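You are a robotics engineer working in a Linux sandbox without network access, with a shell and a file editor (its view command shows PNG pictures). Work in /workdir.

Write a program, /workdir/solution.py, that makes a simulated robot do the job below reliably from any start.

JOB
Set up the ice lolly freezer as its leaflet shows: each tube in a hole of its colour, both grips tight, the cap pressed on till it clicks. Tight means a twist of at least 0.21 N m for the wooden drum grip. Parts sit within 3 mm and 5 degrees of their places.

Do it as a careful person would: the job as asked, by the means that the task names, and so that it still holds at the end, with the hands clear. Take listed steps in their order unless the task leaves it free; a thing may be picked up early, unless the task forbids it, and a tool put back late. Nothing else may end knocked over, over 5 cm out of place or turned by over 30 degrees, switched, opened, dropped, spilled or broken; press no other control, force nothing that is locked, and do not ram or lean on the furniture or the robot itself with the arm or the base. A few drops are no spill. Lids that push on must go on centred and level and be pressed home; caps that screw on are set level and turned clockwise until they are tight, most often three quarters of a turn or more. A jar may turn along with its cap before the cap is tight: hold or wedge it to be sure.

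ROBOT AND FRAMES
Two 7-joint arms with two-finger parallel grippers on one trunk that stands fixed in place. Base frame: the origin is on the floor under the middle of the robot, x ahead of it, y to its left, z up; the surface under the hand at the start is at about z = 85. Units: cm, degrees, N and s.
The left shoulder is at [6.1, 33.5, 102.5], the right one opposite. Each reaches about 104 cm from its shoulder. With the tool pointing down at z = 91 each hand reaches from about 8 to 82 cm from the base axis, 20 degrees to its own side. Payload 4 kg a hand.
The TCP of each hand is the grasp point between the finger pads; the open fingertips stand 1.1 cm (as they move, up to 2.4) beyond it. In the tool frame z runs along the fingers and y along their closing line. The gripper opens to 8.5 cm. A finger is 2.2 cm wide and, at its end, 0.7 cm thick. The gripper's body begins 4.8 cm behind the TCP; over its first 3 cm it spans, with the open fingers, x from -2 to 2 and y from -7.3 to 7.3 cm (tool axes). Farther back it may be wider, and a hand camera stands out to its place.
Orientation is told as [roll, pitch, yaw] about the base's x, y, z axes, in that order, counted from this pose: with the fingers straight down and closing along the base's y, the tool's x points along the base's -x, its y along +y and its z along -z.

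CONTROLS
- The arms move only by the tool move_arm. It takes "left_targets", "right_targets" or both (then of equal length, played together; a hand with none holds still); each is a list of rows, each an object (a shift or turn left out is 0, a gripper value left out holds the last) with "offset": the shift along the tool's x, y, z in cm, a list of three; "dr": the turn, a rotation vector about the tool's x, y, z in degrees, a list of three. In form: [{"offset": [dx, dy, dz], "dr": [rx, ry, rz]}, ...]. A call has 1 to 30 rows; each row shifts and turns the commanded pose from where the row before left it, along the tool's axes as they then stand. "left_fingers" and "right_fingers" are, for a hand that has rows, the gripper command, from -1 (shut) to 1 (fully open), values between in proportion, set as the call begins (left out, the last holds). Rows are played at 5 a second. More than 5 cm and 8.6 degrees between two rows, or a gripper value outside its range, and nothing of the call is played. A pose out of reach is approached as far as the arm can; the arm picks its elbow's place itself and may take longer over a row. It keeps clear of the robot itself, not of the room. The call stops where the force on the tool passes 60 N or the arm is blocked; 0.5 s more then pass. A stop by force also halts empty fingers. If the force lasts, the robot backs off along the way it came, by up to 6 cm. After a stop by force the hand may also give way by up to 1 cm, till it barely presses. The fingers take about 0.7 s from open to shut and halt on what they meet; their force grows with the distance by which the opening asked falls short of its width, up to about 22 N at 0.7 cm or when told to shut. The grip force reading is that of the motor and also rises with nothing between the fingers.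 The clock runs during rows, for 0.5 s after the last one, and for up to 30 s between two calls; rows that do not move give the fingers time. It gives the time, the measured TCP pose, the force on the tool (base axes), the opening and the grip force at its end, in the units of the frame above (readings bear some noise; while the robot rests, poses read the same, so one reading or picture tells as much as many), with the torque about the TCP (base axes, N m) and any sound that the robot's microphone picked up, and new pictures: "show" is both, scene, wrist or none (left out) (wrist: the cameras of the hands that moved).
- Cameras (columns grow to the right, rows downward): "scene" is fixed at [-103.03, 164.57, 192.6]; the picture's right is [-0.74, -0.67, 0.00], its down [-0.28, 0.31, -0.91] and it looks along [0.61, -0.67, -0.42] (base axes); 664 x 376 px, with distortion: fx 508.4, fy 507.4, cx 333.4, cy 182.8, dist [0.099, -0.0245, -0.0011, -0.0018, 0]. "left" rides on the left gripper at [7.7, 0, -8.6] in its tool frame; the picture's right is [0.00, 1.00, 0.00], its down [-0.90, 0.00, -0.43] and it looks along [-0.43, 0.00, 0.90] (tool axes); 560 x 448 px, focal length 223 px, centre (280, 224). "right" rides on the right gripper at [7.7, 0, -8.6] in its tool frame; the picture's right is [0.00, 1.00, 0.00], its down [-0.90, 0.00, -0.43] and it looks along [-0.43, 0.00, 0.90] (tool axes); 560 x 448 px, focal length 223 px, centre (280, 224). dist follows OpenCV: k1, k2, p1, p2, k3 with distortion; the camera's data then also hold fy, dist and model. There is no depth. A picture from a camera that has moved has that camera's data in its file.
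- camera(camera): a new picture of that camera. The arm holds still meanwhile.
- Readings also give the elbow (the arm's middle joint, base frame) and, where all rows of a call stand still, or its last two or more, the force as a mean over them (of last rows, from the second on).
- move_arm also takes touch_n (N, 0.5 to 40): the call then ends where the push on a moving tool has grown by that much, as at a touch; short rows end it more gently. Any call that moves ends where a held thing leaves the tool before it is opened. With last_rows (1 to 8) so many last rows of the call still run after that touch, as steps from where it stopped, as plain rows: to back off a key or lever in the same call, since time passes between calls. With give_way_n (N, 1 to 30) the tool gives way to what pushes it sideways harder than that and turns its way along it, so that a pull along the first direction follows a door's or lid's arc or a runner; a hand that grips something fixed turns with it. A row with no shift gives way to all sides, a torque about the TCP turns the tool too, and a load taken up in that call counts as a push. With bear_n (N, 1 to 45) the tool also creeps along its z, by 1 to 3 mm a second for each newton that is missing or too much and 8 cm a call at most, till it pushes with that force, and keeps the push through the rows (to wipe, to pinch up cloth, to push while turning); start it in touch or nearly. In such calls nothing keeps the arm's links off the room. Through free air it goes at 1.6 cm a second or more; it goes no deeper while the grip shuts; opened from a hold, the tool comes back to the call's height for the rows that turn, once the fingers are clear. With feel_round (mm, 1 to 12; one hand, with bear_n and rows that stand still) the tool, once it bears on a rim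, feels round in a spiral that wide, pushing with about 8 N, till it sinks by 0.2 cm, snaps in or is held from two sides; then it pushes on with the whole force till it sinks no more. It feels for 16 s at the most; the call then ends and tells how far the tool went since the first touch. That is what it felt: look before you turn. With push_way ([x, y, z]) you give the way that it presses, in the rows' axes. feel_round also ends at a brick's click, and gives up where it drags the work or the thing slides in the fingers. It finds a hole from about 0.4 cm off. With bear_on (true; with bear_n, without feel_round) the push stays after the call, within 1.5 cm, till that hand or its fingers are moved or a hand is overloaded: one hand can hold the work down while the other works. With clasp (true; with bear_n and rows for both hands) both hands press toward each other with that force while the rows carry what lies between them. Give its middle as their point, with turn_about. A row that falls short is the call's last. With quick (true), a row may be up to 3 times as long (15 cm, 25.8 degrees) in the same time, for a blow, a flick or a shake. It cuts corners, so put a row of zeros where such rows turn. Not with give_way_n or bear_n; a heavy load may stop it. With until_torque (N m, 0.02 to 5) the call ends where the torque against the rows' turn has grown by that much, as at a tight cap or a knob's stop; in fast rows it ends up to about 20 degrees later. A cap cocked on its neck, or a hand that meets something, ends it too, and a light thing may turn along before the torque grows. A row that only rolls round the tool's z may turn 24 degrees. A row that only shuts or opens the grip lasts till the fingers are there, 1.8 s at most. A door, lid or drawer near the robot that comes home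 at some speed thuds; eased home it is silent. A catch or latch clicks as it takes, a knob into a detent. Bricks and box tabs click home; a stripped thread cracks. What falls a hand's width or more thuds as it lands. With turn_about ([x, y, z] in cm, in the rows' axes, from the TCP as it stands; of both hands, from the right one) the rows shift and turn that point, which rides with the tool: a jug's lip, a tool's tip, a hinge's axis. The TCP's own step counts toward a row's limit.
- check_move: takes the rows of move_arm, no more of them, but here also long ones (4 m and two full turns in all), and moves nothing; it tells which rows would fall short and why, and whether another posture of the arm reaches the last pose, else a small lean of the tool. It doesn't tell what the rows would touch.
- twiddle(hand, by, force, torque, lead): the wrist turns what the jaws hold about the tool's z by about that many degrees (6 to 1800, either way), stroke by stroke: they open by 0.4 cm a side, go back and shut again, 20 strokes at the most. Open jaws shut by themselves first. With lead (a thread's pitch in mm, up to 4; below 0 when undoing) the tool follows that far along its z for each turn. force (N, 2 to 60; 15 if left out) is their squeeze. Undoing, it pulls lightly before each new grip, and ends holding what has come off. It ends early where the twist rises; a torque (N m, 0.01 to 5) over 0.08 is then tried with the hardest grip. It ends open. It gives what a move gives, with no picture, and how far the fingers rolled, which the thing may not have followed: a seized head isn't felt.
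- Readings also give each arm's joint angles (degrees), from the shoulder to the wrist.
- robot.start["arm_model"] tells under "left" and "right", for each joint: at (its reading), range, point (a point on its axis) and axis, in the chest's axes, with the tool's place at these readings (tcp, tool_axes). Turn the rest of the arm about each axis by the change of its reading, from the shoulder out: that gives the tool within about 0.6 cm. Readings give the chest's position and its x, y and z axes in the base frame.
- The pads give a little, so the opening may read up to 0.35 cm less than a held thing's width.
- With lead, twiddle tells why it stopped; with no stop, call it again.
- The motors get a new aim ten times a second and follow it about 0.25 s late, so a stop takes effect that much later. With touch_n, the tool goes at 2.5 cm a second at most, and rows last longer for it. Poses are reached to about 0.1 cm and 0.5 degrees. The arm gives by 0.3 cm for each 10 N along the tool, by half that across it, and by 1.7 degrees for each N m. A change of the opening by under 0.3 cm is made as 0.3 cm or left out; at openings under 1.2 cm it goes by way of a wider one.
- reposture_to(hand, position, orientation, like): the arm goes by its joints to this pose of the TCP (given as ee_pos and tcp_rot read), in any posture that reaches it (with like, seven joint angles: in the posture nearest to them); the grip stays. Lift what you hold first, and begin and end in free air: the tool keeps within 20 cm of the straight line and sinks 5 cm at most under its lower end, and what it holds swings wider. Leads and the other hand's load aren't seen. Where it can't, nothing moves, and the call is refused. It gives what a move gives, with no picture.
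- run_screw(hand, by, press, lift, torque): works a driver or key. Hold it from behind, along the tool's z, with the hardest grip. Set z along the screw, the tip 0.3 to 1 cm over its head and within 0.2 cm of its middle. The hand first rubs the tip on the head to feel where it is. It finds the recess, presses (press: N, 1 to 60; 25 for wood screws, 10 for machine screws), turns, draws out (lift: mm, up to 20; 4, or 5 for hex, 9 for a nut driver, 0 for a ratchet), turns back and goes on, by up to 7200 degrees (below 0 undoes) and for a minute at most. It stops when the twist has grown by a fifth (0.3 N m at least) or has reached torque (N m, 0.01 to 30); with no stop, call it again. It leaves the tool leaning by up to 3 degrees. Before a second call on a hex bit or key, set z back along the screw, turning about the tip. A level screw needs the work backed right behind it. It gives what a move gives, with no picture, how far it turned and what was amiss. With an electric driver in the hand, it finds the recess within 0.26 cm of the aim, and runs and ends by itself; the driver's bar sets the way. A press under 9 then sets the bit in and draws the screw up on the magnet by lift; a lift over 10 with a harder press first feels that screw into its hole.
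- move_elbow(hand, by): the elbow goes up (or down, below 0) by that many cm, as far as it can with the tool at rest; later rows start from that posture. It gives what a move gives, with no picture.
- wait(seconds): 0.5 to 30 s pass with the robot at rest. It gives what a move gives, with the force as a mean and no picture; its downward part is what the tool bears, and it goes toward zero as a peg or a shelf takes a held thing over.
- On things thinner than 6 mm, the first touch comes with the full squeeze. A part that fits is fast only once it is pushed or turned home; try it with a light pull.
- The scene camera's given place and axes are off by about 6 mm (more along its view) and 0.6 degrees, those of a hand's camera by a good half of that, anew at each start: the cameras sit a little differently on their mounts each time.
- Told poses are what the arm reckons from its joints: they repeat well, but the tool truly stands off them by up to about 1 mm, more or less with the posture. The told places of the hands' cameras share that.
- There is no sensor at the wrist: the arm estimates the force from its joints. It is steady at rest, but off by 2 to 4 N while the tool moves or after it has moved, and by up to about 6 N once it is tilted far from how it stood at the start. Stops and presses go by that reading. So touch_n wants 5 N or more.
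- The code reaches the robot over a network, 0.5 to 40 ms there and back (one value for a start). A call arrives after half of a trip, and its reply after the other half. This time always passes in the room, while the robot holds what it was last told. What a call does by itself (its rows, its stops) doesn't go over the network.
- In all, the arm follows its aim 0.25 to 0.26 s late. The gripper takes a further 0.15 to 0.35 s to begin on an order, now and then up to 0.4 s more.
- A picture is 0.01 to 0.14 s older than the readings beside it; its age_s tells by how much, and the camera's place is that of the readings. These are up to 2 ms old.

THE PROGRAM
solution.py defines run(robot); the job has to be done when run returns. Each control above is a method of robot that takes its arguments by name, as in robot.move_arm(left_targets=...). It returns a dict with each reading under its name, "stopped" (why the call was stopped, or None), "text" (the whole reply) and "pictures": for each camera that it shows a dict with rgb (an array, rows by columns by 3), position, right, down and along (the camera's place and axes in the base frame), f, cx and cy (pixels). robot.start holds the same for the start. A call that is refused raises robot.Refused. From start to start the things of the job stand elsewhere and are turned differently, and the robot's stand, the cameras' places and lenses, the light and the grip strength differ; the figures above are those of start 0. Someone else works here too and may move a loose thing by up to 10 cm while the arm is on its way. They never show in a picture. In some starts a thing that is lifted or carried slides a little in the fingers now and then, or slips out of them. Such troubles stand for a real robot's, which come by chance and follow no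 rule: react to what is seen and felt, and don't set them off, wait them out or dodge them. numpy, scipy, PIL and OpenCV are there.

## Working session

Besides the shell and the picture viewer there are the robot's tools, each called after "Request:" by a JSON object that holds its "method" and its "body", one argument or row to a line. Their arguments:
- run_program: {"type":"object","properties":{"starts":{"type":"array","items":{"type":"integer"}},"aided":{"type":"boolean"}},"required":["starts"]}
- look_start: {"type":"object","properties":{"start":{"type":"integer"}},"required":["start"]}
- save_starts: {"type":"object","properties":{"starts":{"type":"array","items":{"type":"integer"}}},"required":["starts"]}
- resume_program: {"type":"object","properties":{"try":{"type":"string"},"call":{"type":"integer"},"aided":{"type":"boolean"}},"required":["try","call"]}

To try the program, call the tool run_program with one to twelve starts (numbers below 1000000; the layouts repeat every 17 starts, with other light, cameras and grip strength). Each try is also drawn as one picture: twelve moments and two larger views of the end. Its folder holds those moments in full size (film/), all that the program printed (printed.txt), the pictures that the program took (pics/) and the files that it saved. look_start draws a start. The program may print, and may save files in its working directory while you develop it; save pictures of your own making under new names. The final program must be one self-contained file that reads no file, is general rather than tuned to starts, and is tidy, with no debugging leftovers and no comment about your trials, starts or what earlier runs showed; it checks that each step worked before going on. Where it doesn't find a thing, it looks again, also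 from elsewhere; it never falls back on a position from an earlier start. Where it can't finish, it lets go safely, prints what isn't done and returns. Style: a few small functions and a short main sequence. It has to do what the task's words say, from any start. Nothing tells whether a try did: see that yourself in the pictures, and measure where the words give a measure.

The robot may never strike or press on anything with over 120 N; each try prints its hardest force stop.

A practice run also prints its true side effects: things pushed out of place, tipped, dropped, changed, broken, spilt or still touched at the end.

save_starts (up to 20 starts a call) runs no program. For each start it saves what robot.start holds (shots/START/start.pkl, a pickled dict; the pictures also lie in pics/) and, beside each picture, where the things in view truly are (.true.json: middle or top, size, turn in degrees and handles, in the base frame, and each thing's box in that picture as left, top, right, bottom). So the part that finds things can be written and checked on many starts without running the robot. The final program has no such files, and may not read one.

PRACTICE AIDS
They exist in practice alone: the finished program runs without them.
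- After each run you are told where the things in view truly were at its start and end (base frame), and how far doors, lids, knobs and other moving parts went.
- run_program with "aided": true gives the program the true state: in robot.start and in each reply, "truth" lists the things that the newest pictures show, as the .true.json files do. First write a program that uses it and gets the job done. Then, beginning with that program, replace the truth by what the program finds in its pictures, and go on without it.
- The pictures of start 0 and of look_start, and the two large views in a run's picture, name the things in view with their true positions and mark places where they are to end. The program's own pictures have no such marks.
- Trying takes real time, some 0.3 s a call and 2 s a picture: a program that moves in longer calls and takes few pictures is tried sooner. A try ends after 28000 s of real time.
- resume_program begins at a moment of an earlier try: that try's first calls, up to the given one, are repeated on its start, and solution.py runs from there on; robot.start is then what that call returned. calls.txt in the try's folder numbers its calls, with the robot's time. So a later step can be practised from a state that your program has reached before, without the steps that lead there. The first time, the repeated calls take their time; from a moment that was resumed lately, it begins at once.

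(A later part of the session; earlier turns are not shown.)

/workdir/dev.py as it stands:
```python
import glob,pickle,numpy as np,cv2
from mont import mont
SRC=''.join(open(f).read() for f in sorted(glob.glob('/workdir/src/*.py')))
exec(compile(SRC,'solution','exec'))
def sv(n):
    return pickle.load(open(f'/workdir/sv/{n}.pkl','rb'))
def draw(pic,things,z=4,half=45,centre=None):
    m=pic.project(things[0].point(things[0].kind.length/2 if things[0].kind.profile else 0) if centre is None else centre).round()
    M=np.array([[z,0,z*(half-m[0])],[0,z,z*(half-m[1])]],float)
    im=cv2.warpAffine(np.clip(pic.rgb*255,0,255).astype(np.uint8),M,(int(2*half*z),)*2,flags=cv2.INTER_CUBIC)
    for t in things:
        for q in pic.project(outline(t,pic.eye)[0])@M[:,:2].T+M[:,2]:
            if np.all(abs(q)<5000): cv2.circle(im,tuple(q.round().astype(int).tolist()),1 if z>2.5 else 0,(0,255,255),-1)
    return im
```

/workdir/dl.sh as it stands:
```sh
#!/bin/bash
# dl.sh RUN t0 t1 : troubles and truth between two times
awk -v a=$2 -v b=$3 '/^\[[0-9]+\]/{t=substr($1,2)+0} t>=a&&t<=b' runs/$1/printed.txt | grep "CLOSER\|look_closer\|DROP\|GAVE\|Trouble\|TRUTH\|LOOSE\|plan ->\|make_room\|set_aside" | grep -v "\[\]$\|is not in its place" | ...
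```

```bash
cd /workdir && ./dl.sh 025_start112 3517 4815 200 | grep -v "make_room\|look_closer\|None\|next part" | head -40; echo; ./dl.sh 025_start117 2900 4090 200 | grep -v "make_room\|None\|next part" | tail -22
```

```text
[3517] GAVE UP set_part red tube
[3517] plan -> left orange tube [ 32.95 -12.48 91.3 ] ax[0. 0. 1.] s0.59 lean 0.0 foot [-0. 0. 11.4] p0 spin 90 (0.3s)
[3536] DROP orange tube [ 31.68 -13.51 106.44]
!the orange tube has left the fingers
[3639] plan -> left green tube [27.94 -2.47 91.3 ] ax[0. 0. 1.] s0.48 lean 0.0 foot [-0. 0. 11.4] p0 spin 0 (0.3s)
!the hand fell short
!the hand fell short
!the hand fell short
[3712] set_aside green tube
[3831] plan -> left green tube [40.56 46.11 91.3 ] ax[0. 0. 1.] s0.74 lean 0.0 foot [-0. 0. 11.4] p0 spin -45 (0.3s)
!the green tube has left the fingers
[3989] plan -> left green tube [43.43 39.09 91.3 ] ax[0. 0. 1.] s0.71 lean 0.0 foot [-0. 0. 11.4] p0 spin -45 (0.3s)
!the hand fell short
!the hand fell short
!the hand fell short
[4054] set_aside green tube
[4175] plan -> left green tube [40.51 45.87 91.3 ] ax[0. 0. 1.] s0.73 lean 0.0 foot [-0. 0. 11.4] p0 spin 75 (0.3s)
!the hand fell short
!the hand fell short
!the arm was stopped: stopped in row 2 (left hand): the force on the tool passed its limit at 70 N (the readings are from after the stop); the commanded pose is now the measured one
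[4244] set_aside green tube
[4392] CLOSER [32.98 -4.86] ['green tube [32.93 -2.49 91.3 ] ax[0. 0. 1.] s0.58', 'green tube [32.97 -7.47 91.32] ax[0. 0. 1.] s0.55'] pics [499, 500, 501]
[4392] plan -> left green tube [23.06 -2.6 91.3 ] ax[0. 0. 1.] s0.47 lean 0.0 foot [-0. 0. 11.4] p0 spin 0 (0.3s)
!the hand fell short
!the hand fell short
!the hand fell short
[4449] set_aside green tube
[4570] plan -> left green tube [40.51 46.12 91.3 ] ax[0. 0. 1.] s0.74 lean 0.0 foot [-0. 0. 11.4] p0 spin -90 (0.3s)
!the hand fell short
!the hand fell short
!the hand fell short
[4631] set_aside green tube
[4748] plan -> left green tube [40.47 45.93 91.3 ] ax[0. 0. 1.] s0.74 lean 0.0 foot [-0. 0. 11.4] p0 spin 120 (0.3s)
!the green tube has left the fingers
[4810] GAVE UP set_part green tube
[4810] plan -> left green tube [32.9 -2.47 91.3 ] ax[0. 0. 1.] s0.51 lean 0.0 foot [-0. 0. 11.4] p0 spin 90 (0.3s)

[3015] CLOSER [48.41 18.69] ['green tube [ 48.45 18.56 104.11] ax[0. 0. 1.] s0.71', 'green tube [51.64 18.3 94.42] ax[ 0.22 0.13 -0.97] s0.27'] pics [330, 331, 332]
[3015] plan -> right orange tube [ 42.98 -12.49 91.3 ] ax[0. 0. 1.] s0.48 lean 0.0 foot [-0. 0. 11.4] p0 spin -15 (0.4s)
[3046] DROP orange tube [ 35.73 -8.32 104.32]
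!the orange tube has left the fingers
[3165] look_closer ['green tube [ 48.44 18.72 103.98] ax[0. 0. 1.] s0.36']
[3202] CLOSER [48.44 18.72] ['green tube [ 48.45 18.56 104.1 ] ax[0. 0. 1.] s0.74', 'green tube [50.03 18.41 94.31] ax[-0.15 0.15 -0.98] s0.26', 'green tube [50.5 16.3 91.19] ax[ 0.33 0.33 -0.89] s0.2
[3202] plan -> right orange tube [43. 2.48 91.3 ] ax[0. 0. 1.] s0.53 lean 0.0 foot [-0. 0. 11.4] p0 spin -150 (0.4s)
!the fingers met something on the way to the orange tube
[3340] look_closer ['green tube [ 48.49 18.73 103.95] ax[0. 0. 1.] s0.36']
[3378] CLOSER [48.49 18.73] ['green tube [ 48.44 18.55 104.13] ax[0. 0. 1.] s0.71', 'green tube [51.45 18.28 94.29] ax[ 0.18 0.12 -0.98] s0.39', 'green tube [50.54 16.28 91.16] ax[ 0.32 0.33 -0.89] s0
[3378] plan -> right orange tube [42.99 2.5 91.3 ] ax[0. 0. 1.] s0.50 lean 0.0 foot [-0. 0. 11.4] p0 spin -60 (0.6s)
[3531] look_closer ['green tube [ 48.43 18.64 103.99] ax[0. 0. 1.] s0.39']
[3570] CLOSER [48.43 18.64] ['green tube [ 48.45 18.55 104.12] ax[0. 0. 1.] s0.72', 'green tube [50.11 18.68 94.46] ax[-0.13 0.22 -0.97] s0.37'] pics [399, 400, 401]
[3686] look_closer ['green tube [ 48.4 18.68 104. ] ax[0. 0. 1.] s0.36']
[3724] CLOSER [48.4 18.68] ['green tube [ 48.44 18.57 104.09] ax[0. 0. 1.] s0.72'] pics [419, 420, 421]
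[3839] look_closer ['green tube [ 48.42 18.76 103.98] ax[0. 0. 1.] s0.37']
[3876] CLOSER [48.42 18.76] ['green tube [ 48.45 18.54 104.12] ax[0. 0. 1.] s0.68'] pics [439, 440, 441]
[3992] look_closer ['green tube [ 48.47 18.7 103.98] ax[0. 0. 1.] s0.35', 'green tube [39.9 -0.76 96.26] ax[0. 0. 1.] s0.26']
[4030] CLOSER [39.9 -0.76] ['green tube [38. 2.48 91.31] ax[0. 0. 1.] s0.58', 'green tube [37.97 -2.52 91.34] ax[0. 0. 1.] s0.57'] pics [459, 460, 461]
[4054] CLOSER [48.47 18.7 ] ['green tube [ 48.44 18.56 104.1 ] ax[0. 0. 1.] s0.70', 'green tube [51.59 18.28 94.43] ax[ 0.21 0.13 -0.97] s0.32', 'green tube [50.55 16.31 91.27] ax[ 0.34 0.33 -0.88] s0
[4085] GAVE UP set_part green tube
[4085] plan -> left green tube [38. 2.48 91.3 ] ax[0. 0. 1.] s0.58 lean 0.0 foot [-0. 0. 11.4] p0 spin 90 (0.3s)
```

```bash
cd /workdir && cat > seg.sh <<'EOF'
#!/bin/bash
awk -v a=$2 -v b=$3 '/^\[[0-9]+\]/{t=substr($1,2)+0} t>=a&&t<=b' runs/$1/printed.txt | grep -v "^        " | sed -E 's/ +/ /g; s/move_//' | cut -c1-${4:-170}
EOF
chmod +x seg.sh; ./seg.sh 025_start112 3652 3700 | head -24; echo ...; ./seg.sh 025_start112 4195 4244 220| tail -22
```

```text
[3674] r a 21 [ 35.09 -56.04 119.87] F [ 0. -1. -2.4] w 8.53 q [-19 9 25 69 -4 103 43]
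[3679] l a 24 [ 28.04 -2.61 109.67] F [ 1.9 1.2 -3.3] w 8.53 q [ 20 24 -60 79 20 88 102]
[3680] l a 1 {'left_fingers': -0.17647058823529416} [ 28.07 -2.63 109.7 ] F [ 2.4 -0.4 -2.2] w 3.48 q [ 20 24 -60 79 20 88 102]
[3681] fit#105 green tube [27.98 -2.51 91.27] ax[0. 0. 1.] s0.63 moved [ 0.04 -0.03 -0.03] [ 0. 0. -2.7] pics [415]
[3683] l a 5 [ 28.07 -2.5 101.17] F [ 1.5 0.5 -3.2] w 3.48 q [ 19 27 -58 92 24 75 101]
[3684] fit#106 green tube [28. -2.5 91.27] ax[0. 0. 1.] s0.59 moved [ 0.02 0. -0.01] [ 0. 0. -1.1] pics [415, 416]
[3686] l a 9 {'touch_n': 8} [28.05 -2.55 97.21] F [ 0.4 0. -2.2] w 3.48 q [ 20 30 -57 96 26 69 100]
[3688] l a 1 {'left_fingers': -1.0} [28.05 -2.55 97.22] F [ 0.4 0. -2.1] w 2.35 q [ 20 30 -57 96 26 69 100]
[3689] l a 7 [ 28. -2.45 109.79] F [ 0.7 0. -2.6] w 2.35 q [ 20 24 -60 79 21 89 105]
[3691] l e 0 [ 27.96 -2.52 109.74] F [ 1.9 -0.7 -4.1] w 2.35 q [ 31 18 -38 79 12 86 114]
[3693] l a 3 [ 27.97 -2.48 120.75] F [ 0.1 -0.7 -4.6] w 2.35 q [ 36 20 -39 57 13 107 115]
[3699] l a 30 [ 38.45 8.73 123.47] F [ 1.4 0.1 -3.6] w 2.32 q [ 39 15 3 54 0 111 -75]
...
[4225] l a 7 [ 40.5 45.88 109.74] F [ 1.1 0.5 -2. ] w 2.35 q [-27 8 -7 89 1 84 128]
[4232] l a 29 [ 40.48 12.75 116.91] F [ 1.7 -0.8 -4.2] w 2.32 q [ 29 12 -1 70 0 98 -135]
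[4232] l a 2 [ 40.48 12.75 112.94] F [ 1.1 -0.6 -3.7] w 2.32 q [ 29 12 -1 78 0 90 -135]
[4233] check_hold #126 green tube lean -0.0 foot [ 0.04 0. 11.37] -> lean -0.2 foot [ 0. -0.02 11.48] s0.59 (0.7s)
[4233] fit#127 plate [35.53 17.92 99.6 ] ax[0. 0. 1.] s0.62 moved [ 0.05 0. -0.01] [-0. 0. -0.1] pics [479]
[4235] l a 3 [ 40.53 12.55 112.31] F [-2.5 -0.6 28.1] w 2.32 q [ 29 11 -1 80 0 88 -135]
[4236] l a 1 [ 40.58 12.55 112.32] F [-0.8 -0.9 15.6] w 2.32 q [ 29 12 -1 79 0 89 -135]
Trouble: the hand fell short
[4237] l a 1 [ 40.6 12.84 112.33] F [-1. -2. 14.1] w 2.32 q [ 29 12 -1 79 0 89 -134]
[4237] check_hold #128 green tube lean -0.2 foot [ 0. -0.02 11.48] -> lean -1.2 foot [ 0.11 -0.09 11.37] s0.51 (0.8s)
[4237] fit#129 plate [35.5 17.91 99.6 ] ax[0. 0. 1.] s0.64 moved [ 0.02 -0.01 -0.01] [-0. 0. -0.] pics [480]
[4239] l a 2 [ 40.55 12.76 112.29] F [-6.7 -1.2 49.3] w 2.32 q [ 28 11 -1 80 -1 88 -133]
[4240] l a 1 [ 40.61 12.73 112.3 ] F [-5.4 -2.2 36.1] w 2.32 q [ 28 11 -1 80 -1 88 -133]
Trouble: the hand fell short
[4241] l a 1 [ 40.65 12.8 112.31] F [-5.8 -3.3 35.4] w 2.32 q [ 28 11 -1 80 0 88 -133]
[4242] check_hold #130 green tube lean -1.2 foot [ 0.11 -0.09 11.37] -> lean -2.1 foot [ 0.27 -0.09 11.35] s0.56 (0.7s)
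[4242] fit#131 plate [35.57 17.92 99.6 ] ax[0. 0. 1.] s0.61 moved [ 0.09 -0.01 -0.01] [ 0. -0. -0.] pics [481]
[4244] l a 2 [ 40.76 12.83 112.31] F [0.2 0.9 1.4] w 2.32 q [ 28 11 -1 80 -1 88 -132] stopped in row 2 (left hand): the force on the tool passed its limit at 70 N (the readings are from after the stop); the commanded pos
[4244] l a 1 [ 40.75 12.89 112.82] F [ 1.4 0.2 -4. ] w 2.32 q [ 28 11 -1 79 -1 88 -132]
Trouble: the arm was stopped: stopped in row 2 (left hand): the force on the tool passed its limit at 70 N (the readings are from after the stop); the commanded pose is now the measured one
Trouble: the green tube is not in its place
[4244] set_aside green tube
```

```bash
cd /workdir && cat lv.py | head -30; ./seg.sh 025_start90 1490 1583 150 | grep -v " [lr] [ae] " ; ./dl.sh 025_start111 2700 3950 170 | grep -v "make_room\|look_closer\|TRUTH\|LOOSE left" | tail -24
```

```text
"""view fits of a run's log: python lv.py RUN fitno[:picidx] ..."""
from dev import *
import sys
KINDS={k.name:k for k in [*LOOSE,DRUM,PLATE,RACK,STUD,HOLDER,NECK]}
_L={}
def log(run):
    if run not in _L: _L[run]=pickle.load(open(f'/workdir/runs/{run}/log.pkl','rb'))
    return _L[run]
def pic(run,n,mount):
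    d=log(run)['pics'][n]; p=Picture.__new__(Picture)
    p.told=d['told']; p.mount=mount; p.opening=d['opening']; p.tool=d['tool']; p.focus=d.get('focus',223.); p.centre=d.get('centre',np.array([280.,224.]))
    p.rgb=cv2.imdecode(d['png'],1).astype(np.float32)/255; p.n=n
    return p
def getfit(run,k):
    f=log(run)['fits'][k]; m=f['mount'].copy()
    return Thing(KINDS[f['kind']],f['start'].copy(),0,f['sunk']),Thing(KINDS[f['kind']],f['end'].copy(),f['score'],f['sunk']),[pic(run,n,m) for n in f['pics']],f['spread']
if __name__=='__main__':
    ims=[];labs=[];z,half,cols=2,80,4
    for a in sys.argv[1:]:
        if '_start' in a: run=a; continue
        if '=' in a: exec(a); continue
        k,*i=map(int,a.split(':')); s,e,P,_=getfit(run,k)
        for p in ([P[j] for j in i] or P): ims.append(draw(p,[e],z=z,half=half)); labs.append(f'{run[-3:]} #{k} p{p.n} {e.score:.2f}')
    mont(ims,'/workdir/v/a.png',cols=cols,labels=labs)
[1526] fit#64 cap [32.86 32.97 86.74] ax[ 0. 0. -1.] s0.76 moved [ 0.02 -0.01 0.1 ] [ 0. -0. 0.9] pics [157]
[1529] fit#65 cap [32.82 33. 86.81] ax[ 0. 0. -1.] s0.76 moved [-0.04 0.04 0.07] [-0. 0. -1.2] pics [157, 158]
[1534] hand_over left passes 1
[1545] check_hold #66 cap lean 160.0 foot [-0.14 0. 1.37] -> lean 160.0 foot [0.16 0. 1.28] s0.44 (0.3s)
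[1545] plan -> right cap [ 37.92 0.09 118.34] ax[ 0. -0.98 0.17] s0.00 lean 0.0 foot [-0. 0. 2.64] p0 spin -90 (0.1s)
[1557] fit#67 cap [ 38.08 0.07 118.42] ax[ 0. -0.98 0.17] s0.25 moved [ 0.16 -0.03 0.08] [ 0. -0. -0.] pics [160]
[1559] fit#68 cap [ 38.18 0.08 118.54] ax[ 0. -0.98 0.18] s0.21 moved [0.1 0.02 0.12] [-0.2 -0. 0. ] pics [160, 161]
Trouble: the cap is not where it was
[1561] hand_over left passes 1
[1562] check_hold #69 cap lean 160.0 foot [0.16 0. 1.28] -> lean 158.0 foot [ 0.31 -0. 1.05] s0.49 (0.3s)
[1562] plan -> right cap [ 37.97 0.19 118.24] ax[-0.01 -0.98 0.21] s0.00 lean 0.0 foot [-0. 0. 2.64] p0 spin -90 (0.1s)
[1566] fit#70 cap [ 38.23 0.18 118.3 ] ax[-0.01 -0.98 0.21] s0.26 moved [ 0.26 -0.01 0.06] [-0. -0. -0.] pics [163]
[1568] fit#71 cap [ 38.35 0.14 118.34] ax[-0.01 -0.98 0.21] s0.23 moved [ 0.12 -0.04 0.04] [ 0. -0. -0.1] pics [163, 164]
Trouble: the fingers did not shut on the cap
[1576] hand_over left passes 1
[1577] check_hold #72 cap lean 158.0 foot [ 0.31 -0. 1.05] -> lean 169.5 foot [ 0.84 -0. 0.69] s0.43 (0.3s)
[1577] plan -> right cap [ 38.06 0.25 118.39] ax[-0. -1. -0.] s0.00 lean 0.0 foot [-0. 0. 2.64] p0 spin -90 (0.2s)
[1581] fit#73 cap [ 38.29 0.15 118.21] ax[-0. -1. -0.] s0.13 moved [ 0.23 -0.1 -0.18] [-0. -0. -0.1] pics [166]
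Trouble: the cap is not where it was
Trouble: the cap is not in its place
[1582] set_aside cap
[3305] CLOSER [ 52.7 -14.27] [] pics [348, 349, 350]
[3336] CLOSER [28.49 3.47] [] pics [351, 352, 353]
[3336] LOOSE right ['orange tube [ 28.8 -11.11 90.01] ax[ 0.8 0.06 -0.59] s0.26']
[3336] plan -> right orange tube [ 28.8 -11.11 90.01] ax[ 0.8 0.06 -0.59] s0.26 lean -160.0 foot [0.67 0. 0.06] p1 spin 0 (0.4s)
!the fingers did not shut on the orange tube
[3533] CLOSER [23.81 -8.49] [] pics [373, 374, 375]
[3561] CLOSER [ 46.82 -19.28] ['orange tube [ 50.81 -20.9 86.9 ] ax[-0.99 -0.13 0.05] s0.27'] pics [376, 377, 378]
[3593] CLOSER [23.36 -0.85] [] pics [379, 380, 381]
[3622] CLOSER [38. 5.34] ['orange tube [37.82 5.37 89.9 ] ax[ 0.76 0.06 -0.65] s0.31'] pics [382, 383, 384]
[3622] LOOSE right ['orange tube [37.82 5.37 90.27] ax[ 0.76 0.06 -0.65] s0.31']
[3622] plan -> right orange tube [37.82 5.37 90.27] ax[ 0.76 0.06 -0.65] s0.31 lean 180.0 foot [ 0. 0. -0.4] p1 spin 15 (0.3s)
!the hand fell short
[3825] CLOSER [28.4 4.54] [] pics [404, 405, 406]
[3853] CLOSER [28.41 -3.76] [] pics [407, 408, 409]
[3881] CLOSER [28.4 0.37] [] pics [410, 411, 412]
[3908] CLOSER [32.52 -7.93] ['orange tube [ 28.77 -10.96 90.28] ax[ 0.79 0.06 -0.61] s0.29'] pics [413, 414, 415]
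[3908] LOOSE right ['orange tube [38.03 5.49 89.84] ax[-0.79 -0.06 0.61] s0.46']
[3908] plan -> left orange tube [38.03 5.49 89.84] ax[-0.79 -0.06 0.61] s0.46 lean 0.0 foot [-0. 0. 11.4] p0 spin -15 (0.3s)
!the hand fell short
!the hand fell short
!the hand fell short
!the hand fell short
[3947] GAVE UP set_part orange tube
!the hand fell short
```

```bash
cd /workdir && python lv.py 025_start90 z=2.2 half=70 64 65:1 66 67 68:1 69 71:1 72 73; ./seg.sh 025_start111 3908 3950 190 | head -30
```

```text
[3908] r a 5 [ 24.05 -8.95 106.29] F [ 0.9 -0.7 1.7] w 8.52 q [ 34 10 -41 99 20 88 -35]
[3908] CLOSER [32.52 -7.93] ['orange tube [ 28.77 -10.96 90.28] ax[ 0.79 0.06 -0.61] s0.29'] pics [413, 414, 415]
[3908] survey -> right
[3908] TRUTH right [((38.1, 5.3, 89.7), 52)]
[3908] LOOSE right ['orange tube [38.03 5.49 89.84] ax[-0.79 -0.06 0.61] s0.46']
[3908] install ======== orange tube
[3908] plan -> left orange tube [38.03 5.49 89.84] ax[-0.79 -0.06 0.61] s0.46 lean 0.0 foot [-0. 0. 11.4] p0 spin -15 (0.3s)
[3929] r e 0 [ 24.01 -8.99 106.28] F [ 1.1 -0.7 1.6] w 8.52 q [ 34 9 -41 99 20 87 -34]
[3933] r a 16 [ 34.99 -55.84 119.96] F [-0.5 0.1 1.4] w 8.52 q [-35 8 4 69 -1 102 39]
[3934] l e 0 [ 35.17 56.04 119.83] F [-0.5 -1.2 0. ] w 8.52 q [-17 9 27 70 -4 102 43]
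[3939] l a 20 [ 19.88 10.51 111.93] F [-0.2 -1.1 1.3] w 8.52 q [ 70 -2 -42 118 45 92 -128]
[3943] l a 4 [ 21.07 7.83 108.41] F [-0.5 0.2 0.7] w 8.52 q [ -2 -24 -88 119 34 65 -107] left hand out of reach, approached as far as the arm can: row 2 (row 2: the arm would meet the robot'
Trouble: the hand fell short
[3944] l a 10 [ 21.22 8.21 108.51] F [-1.8 -1.6 0.1] w 8.52 q [ -3 -23 -88 119 33 66 -106] left hand out of reach, approached as far as the arm can: row 1 (row 1: the arm would meet the robo
Trouble: the hand fell short
[3944] l a 1 {'left_fingers': 1.0} [ 21.22 8.2 108.51] F [-1.7 -1.7 0. ] w 8.52 q [ -3 -23 -88 119 33 66 -106]
[3945] l a 10 [ 21.22 8.2 108.52] F [-1.7 -1.6 0.1] w 8.52 q [ -3 -23 -88 119 33 66 -106] left hand out of reach, approached as far as the arm can: row 1 (row 1: the arm would meet the robot
Trouble: the hand fell short
[3946] l a 1 {'left_fingers': 1.0} [ 21.22 8.2 108.51] F [-1.8 -1.7 0.1] w 8.52 q [ -3 -23 -88 119 33 66 -106]
[3947] l a 11 [ 21.22 8.2 108.51] F [-1.6 -1.6 0. ] w 8.52 q [ -3 -23 -88 119 33 66 -106] left hand out of reach, approached as far as the arm can: row 1 (row 1: the arm would meet the robot
Trouble: the hand fell short
[3947] STEP 24 set_part False in 1322
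[3947] GAVE UP set_part orange tube
[3948] l a 27 [ 21.64 8.7 108.42] F [-0.4 -1.3 0.2] w 8.52 q [ -4 -22 -88 119 34 67 -103] left hand out of reach, approached as far as the arm can: row 1 (row 1: the arm would meet the robot
Trouble: the hand fell short
[3948] l a 1 {'left_fingers': 1.0} [ 21.62 8.69 108.43] F [-0.5 -1.3 0. ] w 8.52 q [ -4 -22 -88 119 34 67 -103]
```

View /workdir/v/a.png

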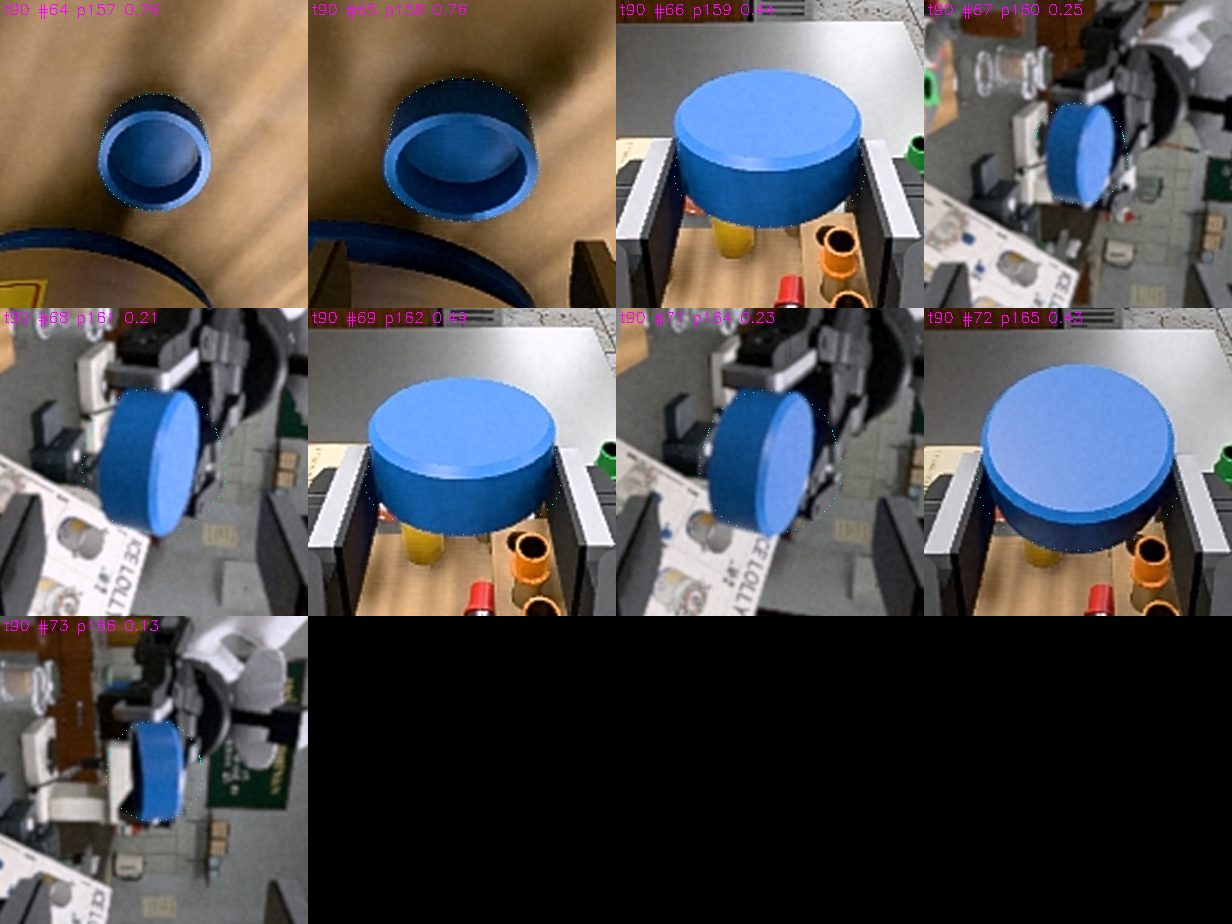

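```bash
cd /workdir; ls; wc -l src/*.py; cat build.sh
```

```text
__pycache__
bak
base.py
base1.txt
base2.txt
build.sh
build_drops.sh
c1.py
c2.py
c3.py
c4.py
cal0.py
cal1.py
calL0.pkl
calR0.pkl
cases.py
dev.py
dl.sh
drops.py
e21.py
e22.py
e23.py
e24.py
e25.py
e26.py
e27.py
e28.py
e29.py
e30.py
e31.py
e32.py
e33.py
e34.py
ed.py
f1.txt
f2.txt
fake.py
fake2.py
final_023.py
g57.pkl
geo.py
hooks.py
lg.sh
lv.py
m1.py
m2.py
m3.py
m4.py
m5.py
mm.py
mont.py
n1.txt
n2.txt
o1
o1.png
o2
pics
raw.py
resume.py
runs
seg.sh
sh.sh
shots
solution.py
src
src_020
src_023
src_024
src_025
start0
survey.py
sv
t1.py
t10.py
t11.py
t12.py
t13.py
t14.py
t15.py
t16.py
t17.py
t18.py
t19.py
t2.py
t20.py
t21.py
t22.py
t23.py
t24.py
t25.py
t3.py
t4.py
t5.py
t6.py
t6.sh
t7.py
t8.py
t9.py
tr.sh
u1.py
u10.py
u11.py
u2.py
u3.py
u4.py
u5.py
u6.py
u7.py
u8.py
u9.py
v
why.py
   73 src/a_geometry.py
  120 src/b_parts.py
  313 src/c_vision.py
  245 src/d_arm.py
  295 src/e_handling.py
  373 src/f_job.py
 1419 total
#!/bin/bash
cd /workdir; cat src/*.py > solution.py; [ "$1" = final ] || cat hooks.py >> solution.py; python -m py_compile solution.py && wc -l solution.py
```

```bash
cd /workdir; cat src/d_arm.py
```

```text
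# ------------------------------------------------------------------ the arms

CAMERA = np.array([7.7, 0, -8.6])         # in the tool's axes
UPPER_ARM, FOREARM, WRIST = 42.1, 31.4, 31
FREE_AIR = 109            # above this height the hand may swing
DETOURS = ((4, 0), (8, 0), (11, 0), (4, 7), (8, 7), (11, 7), (14, 7),
           (8, 14), (14, 14), (20, 22))   # up, and in toward the shoulder


def finger_tips(opening):
    """How far the fingertips stand beyond the TCP."""
    return np.interp(opening, (3, 5, 7, 8.5), (2.4, 2.15, 1.7, 1.1))


def hand_balls(opening):
    """Balls (x, y, z, radius) that fill the gripper, its camera and the wrist, in the tool's axes."""
    tips, half = finger_tips(opening), opening / 2
    side = [(x, half + 0.35, tips - 0.35, 0.36) for x in (-0.75, 0, 0.75)]
    side += [(x, half + 0.6, tips - back, 0.62) for x in (-0.5, 0.5) for back in (1.2, 2.1, 3)]
    side += [(x, y, z, r) for x in (-0.45, 0.45) for y, z, r in (
        (half + 1.8, tips - 4.8, 1.2), (0.6 * half + 3.1, -4.8, 1.5), (0.3 * half + 4.5, -7.5, 1.55))]
    side += [(x, y, -5.8, 1.15) for x in (-1.1, 1.1) for y in (0.75, 2.5)] + [(0, 1.8, -7, 2.1), (8.2, 1, -10.3, 1.8)]
    middle = [(5, 0, -12.5, 2), (0, 0, -12, 3.9), (0, 0, -20, 6), (0, 0, -29, 5.5)]
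    return np.vstack([side, np.multiply(side, (1, -1, 1, 1)), middle])


def skin(thing):
    """Balls of no size all over a thing."""
    out = heading(np.arange(0, 360, 30))
    points = [(x, y, z) + np.sign(out.round(3)) * (long, wide, 0) + radius * out
              for x, y, low, high, long, wide, radius in thing.kind.blocks for z in np.r_[low:high:2.5, high]]
    return np.pad(apply(thing.pose, np.vstack(points)), ((0, 0), (0, 1)))


def gaps(tools, balls, things):
    """For each block of the things and each tool pose, the gap to the balls that ride with the tool."""
    result = []
    for thing in things:
        x, y, z = np.moveaxis(apply(inverse(thing.pose) @ tools, balls[:, :3]), -1, 0)
        for x0, y0, low, high, long, wide, radius in thing.kind.blocks:
            aside = np.hypot((abs(x - x0) - long).clip(0), (abs(y - y0) - wide).clip(0)) - radius
            above = np.maximum(low - z, z - high)
            gap = np.hypot(aside.clip(0), above.clip(0)) + np.maximum(aside, above).clip(max=0)
            result.append((gap - balls[:, 3]).min(-1))
    return np.array(result)


def crowding(tools, balls, things):
    """A cost that grows as the hand comes near things, without end where it would touch one."""
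    gap = gaps(tools, balls, things)
    return np.where(gap > 0.2, np.exp(-gap.clip(0) / 0.45), np.inf).sum(0)


def angle_about(axis, a, b):
    return np.degrees(np.arctan2(dot(np.cross(a, b), axis), dot(a, b)))


class Arm:
    """One arm: where it is, what it holds, and its moves."""

    def __init__(self, robot, side, things):
        self.robot, self.side, self.things = robot, side, things
        self.sign = 1 if side == 'left' else -1
        self.shoulder = np.array([6.1, 33.5 * self.sign, 102.5])
        self.home = frame((35, 56 * self.sign, 120), -UP, X)
        self.mount = np.eye(4)
        self.held = None          # a Thing whose pose is in the tool's axes
        self.passes = 0           # see Grasp
        self.other, self.found = None, []
        self.tried = []           # tool poses at which it has reached for loose things
        self.read(robot.start)
        self.aim, self.opening = self.pose, self.width

    def read(self, reply):
        self.reply = reply
        axes = Rotation.from_euler('xyz', reply[self.side + '_tcp_rot'], degrees=True).as_matrix() @ DOWN
        self.pose = pose(reply[self.side + '_ee_pos'], axes)
        self.joints = np.array(reply[self.side + '_joint angles'])
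        self.width = reply[self.side + '_gripper_width']

    def call(self, control, **arguments):
        """Run a control; tell why it stopped early, if it did."""
        self.read(getattr(self.robot, control)(**arguments))
        if self.reply['stopped']:
            self.aim = self.pose
        if self.held and self.width < self.opening - 0.8:
            name, self.held, self.opening = self.held.kind.name, None, self.width
            raise Trouble(f'the {name} has left the fingers')
        return self.reply['stopped']

    def rows(self, rows, **options):
        return self.call('move_arm', **{self.side + '_targets': rows}, **options)

    def fingers(self, opening):
        self.rows([{}], **{self.side + '_fingers': float(np.clip(opening / 4.25 - 1, -1, 1))})
        self.opening = self.width

    def picture(self):
        self.rows([{}])
        self.aim = self.pose
        return Picture(self.robot.camera(camera=self.side)['pictures'][self.side], self.mount, self.width)

    def posture(self, tools):
        """The joint angles that reach tool poses with the elbow up, without the third, which is 0 then."""
        z = tools[..., :3, 2]
        span = tools[..., :3, 3] - WRIST * z - self.shoulder
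        distance, hinge = norm(span, keepdims=True), unit(np.cross(UP, span))
        cosine = ((UPPER_ARM ** 2 + distance ** 2 - FOREARM ** 2) / (2 * UPPER_ARM * distance)).clip(-1, 1)
        upper = cosine * unit(span) + np.sqrt(1 - cosine ** 2) * np.cross(unit(span), hinge)
        fore = unit(span - UPPER_ARM * upper)
        bend = unit(np.cross(fore, z))
        return np.stack([angle_about(UP, Y, hinge), angle_about(hinge, UP, upper), angle_about(hinge, upper, fore),
                         angle_about(fore, hinge, bend), angle_about(bend, fore, z),
                         angle_about(z, -bend, tools[..., :3, 1])], -1)

    def tool_at(self, postures):
        result = pose(self.shoulder)
        for axis, angle, length in zip((UP, Y, Y, UP, Y, UP), postures.T, (0, UPPER_ARM, FOREARM, 0, WRIST, 0)):
            result = result @ turn(axis, angle) @ pose(length * UP)
        return result @ turn(UP, 180)

    def strain(self, tools):
        """A cost that grows near the joints' limits, without end beyond them."""
        joints = self.posture(tools)
        room = np.minimum(joints - (-120, -100, 24, -150, 12, -168), (120, 100, 140, 150, 113, 168) - joints)
        return np.where(room > 0, 0.3 * np.exp(-room.clip(0) / 8), np.inf).sum(-1)

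    def obstacles(self, parked=False):
        """All that the hand has to keep clear of, the other arm's hand and shoulder included."""
        other = self.other
        hand = Kind('hand', extras=[(x, y, z - r, z + r, 0, 0, r) for x, y, z, r in hand_balls(other.opening)])
        return self.things + [Thing(hand, other.home if parked else other.pose), Thing(SHOULDER, pose(other.shoulder))]

    def ways(self, ends):
        """Lists of tool poses that lead from one end to the other: direct, lifted, or with the arm leant back."""
        inward = unit((self.shoulder - ends[:, :3, 3]) * (1, 1, 0))
        raised = [pose(rise * UP + pull * inward) @ ends for rise, pull in DETOURS]
        raised += [self.tool_at(self.posture(ends) - (0, back, 0, 0, 0, 0)) for back in (8, 16, 24)]
        ways = [[]] + [stops for first, last in raised for stops in ([last], [first], [first, last])]
        return [way for way in (np.array(stops + [ends[1]]) for stops in ways) if np.isfinite(self.strain(way)).all()]

    def route(self, goal):
        """Postures to go by, so that hand and load keep clear, the more so the farther they are from the ends."""
        balls = np.vstack([hand_balls(self.opening)] + ([skin(self.held)] if self.held else []))
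        ends, obstacles = np.array([self.aim, goal]), self.obstacles() + ([self.other.load] if self.other.held else [])
        at_ends = gaps(ends, balls, obstacles)[:, None] - 0.25
        start = self.posture(self.aim)
        start[-1] += 360 * round((self.sign * self.joints[-1] - start[-1]) / 360)
        least, best = np.inf, None
        for way in self.ways(ends):
            chain = np.vstack([start, self.posture(way)])
            path = self.tool_at(np.linspace(chain[:-1], chain[1:], 40).reshape(-1, 6))
            gap, far = gaps(path, balls, obstacles), norm(path[:, None, :3, 3] - ends[:, :3, 3])
            needed = (at_ends + 0.02 * far).min(-1).clip(max=0.8)
            wanted = (at_ends + 0.2 * far).min(-1).clip(max=3)
            lack = (wanted - gap).max()
            if lack < least - 0.1 and (gap > needed).all() and path[:, 2, 3].min() > ends[:, 2, 3].min() - 3:
                least, best = lack, chain
            if least < 0.1:
                break
        if best is None:
            raise Trouble('there is no clear way for the hand')
        return best

    def follow(self, path, touch=None):
        """Play tool poses as rows; tell whether a touch ended it."""
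        rows = [{'offset': shift.tolist(), 'dr': spin.tolist()}
                for shift, spin in zip(*strides(np.concatenate([[self.aim], path])))]
        for first in range(0, len(rows), 30):
            if stopped := self.rows(rows[first:first + 30], **({'touch_n': touch} if touch else {})):
                if touch:
                    return True
                raise Trouble(f'the arm was stopped: {stopped}')
        self.aim = path[-1]
        if norm((self.pose - self.aim)[:3, 3]) > (1.5 if touch else 0.8):
            self.aim = self.pose
            raise Trouble('the hand fell short')
        return False

    def raise_elbow(self):
        """Bring the arm back toward the posture that moves are planned in, if it has drifted from it."""
        _, lean, twist, *_ = self.joints
        if abs(twist) > 60 and lean < 15:
            if self.pose[2, 3] > FREE_AIR and not self.held:
                like = np.insert(self.posture(self.pose) * (-self.sign, 1, 1, self.sign, 1, self.sign), 2, 0)
                with suppress(self.robot.Refused):
                    self.call('reposture_to', hand=self.side, position=list(self.reply[self.side + '_ee_pos']),
                              orientation=list(self.reply[self.side + '_tcp_rot']), like=like.tolist())
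                self.aim = self.pose
        elif abs(twist) > 20:
            self.call('move_elbow', hand=self.side, by=25)

    def fly(self, goal):
        """Go through free air to a tool pose, the joints turning evenly."""
        self.raise_elbow()
        chain = self.route(goal)
        for start, end in zip(chain, chain[1:]):
            shifts, spins = strides(self.tool_at(np.linspace(start, end, 21)))
            count = int(20 * max(norm(shifts).max() / 4, norm(spins).max() / 7.5)) + 1
            self.follow(self.tool_at(np.linspace(start, end, count + 1)[1:]))

    def slide(self, goal, step=2.0, touch=None):
        """Go straight to a tool pose, step cm a row; tell whether a touch ended it."""
        (shift,), (spin,) = strides(np.array([self.aim, goal]))
        shares = np.linspace(0, 1, int(max(norm(shift) / step, norm(spin) / 4)) + 2)[1:]
        return self.follow(self.aim @ pose(np.outer(shares, shift)) @ turn(spin, shares), touch)

    def shift(self, offset, step=2.0, touch=None):
        return self.slide(pose(offset) @ self.aim, step, touch)

    @property
    def load(self):
        """The held thing, in the base frame."""
        return replace(self.held, pose=self.pose @ self.held.pose)

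    @property
    def parked(self):
        return norm((self.pose - self.home)[:3, 3]) < 1

    def park(self):
        if not self.parked:
            self.fly(self.home)

    def bearing(self, point):
        return angle_about(UP, X, point - self.shoulder)

    def look(self, target, distance, lean=0, facing=0):
        """A picture of a point from above, with the camera on the hand's side given by facing if it can be."""
        self.other.park()
        tilts, turns = np.mgrid[0:55:5, -180:180:15].reshape(2, -1)
        z = unit(np.tan(np.radians(tilts))[:, None] * unit((target - self.shoulder) * (1, 1, 0)) + lean - UP)
        tools = frame(target - distance * z, z, heading(facing + turns)) @ pose(-CAMERA)
        cost = 0.03 * tilts + 0.01 * abs(turns) + self.strain(tools)
        cost += crowding(tools, hand_balls(self.opening) + (0, 0, 0, 1.5), self.obstacles())
        if np.isinf(cost.min()):
            raise Trouble('a place cannot be looked at')
        self.fly(tools[cost.argmin()])
        return self.picture()

    def look_round(self, target, lean):
        """Close pictures of a point from three sides."""
        out = self.bearing(target)
        return [self.look(target, 24, lean * heading(out + side), out) for side in (100, 0, -100)]
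```

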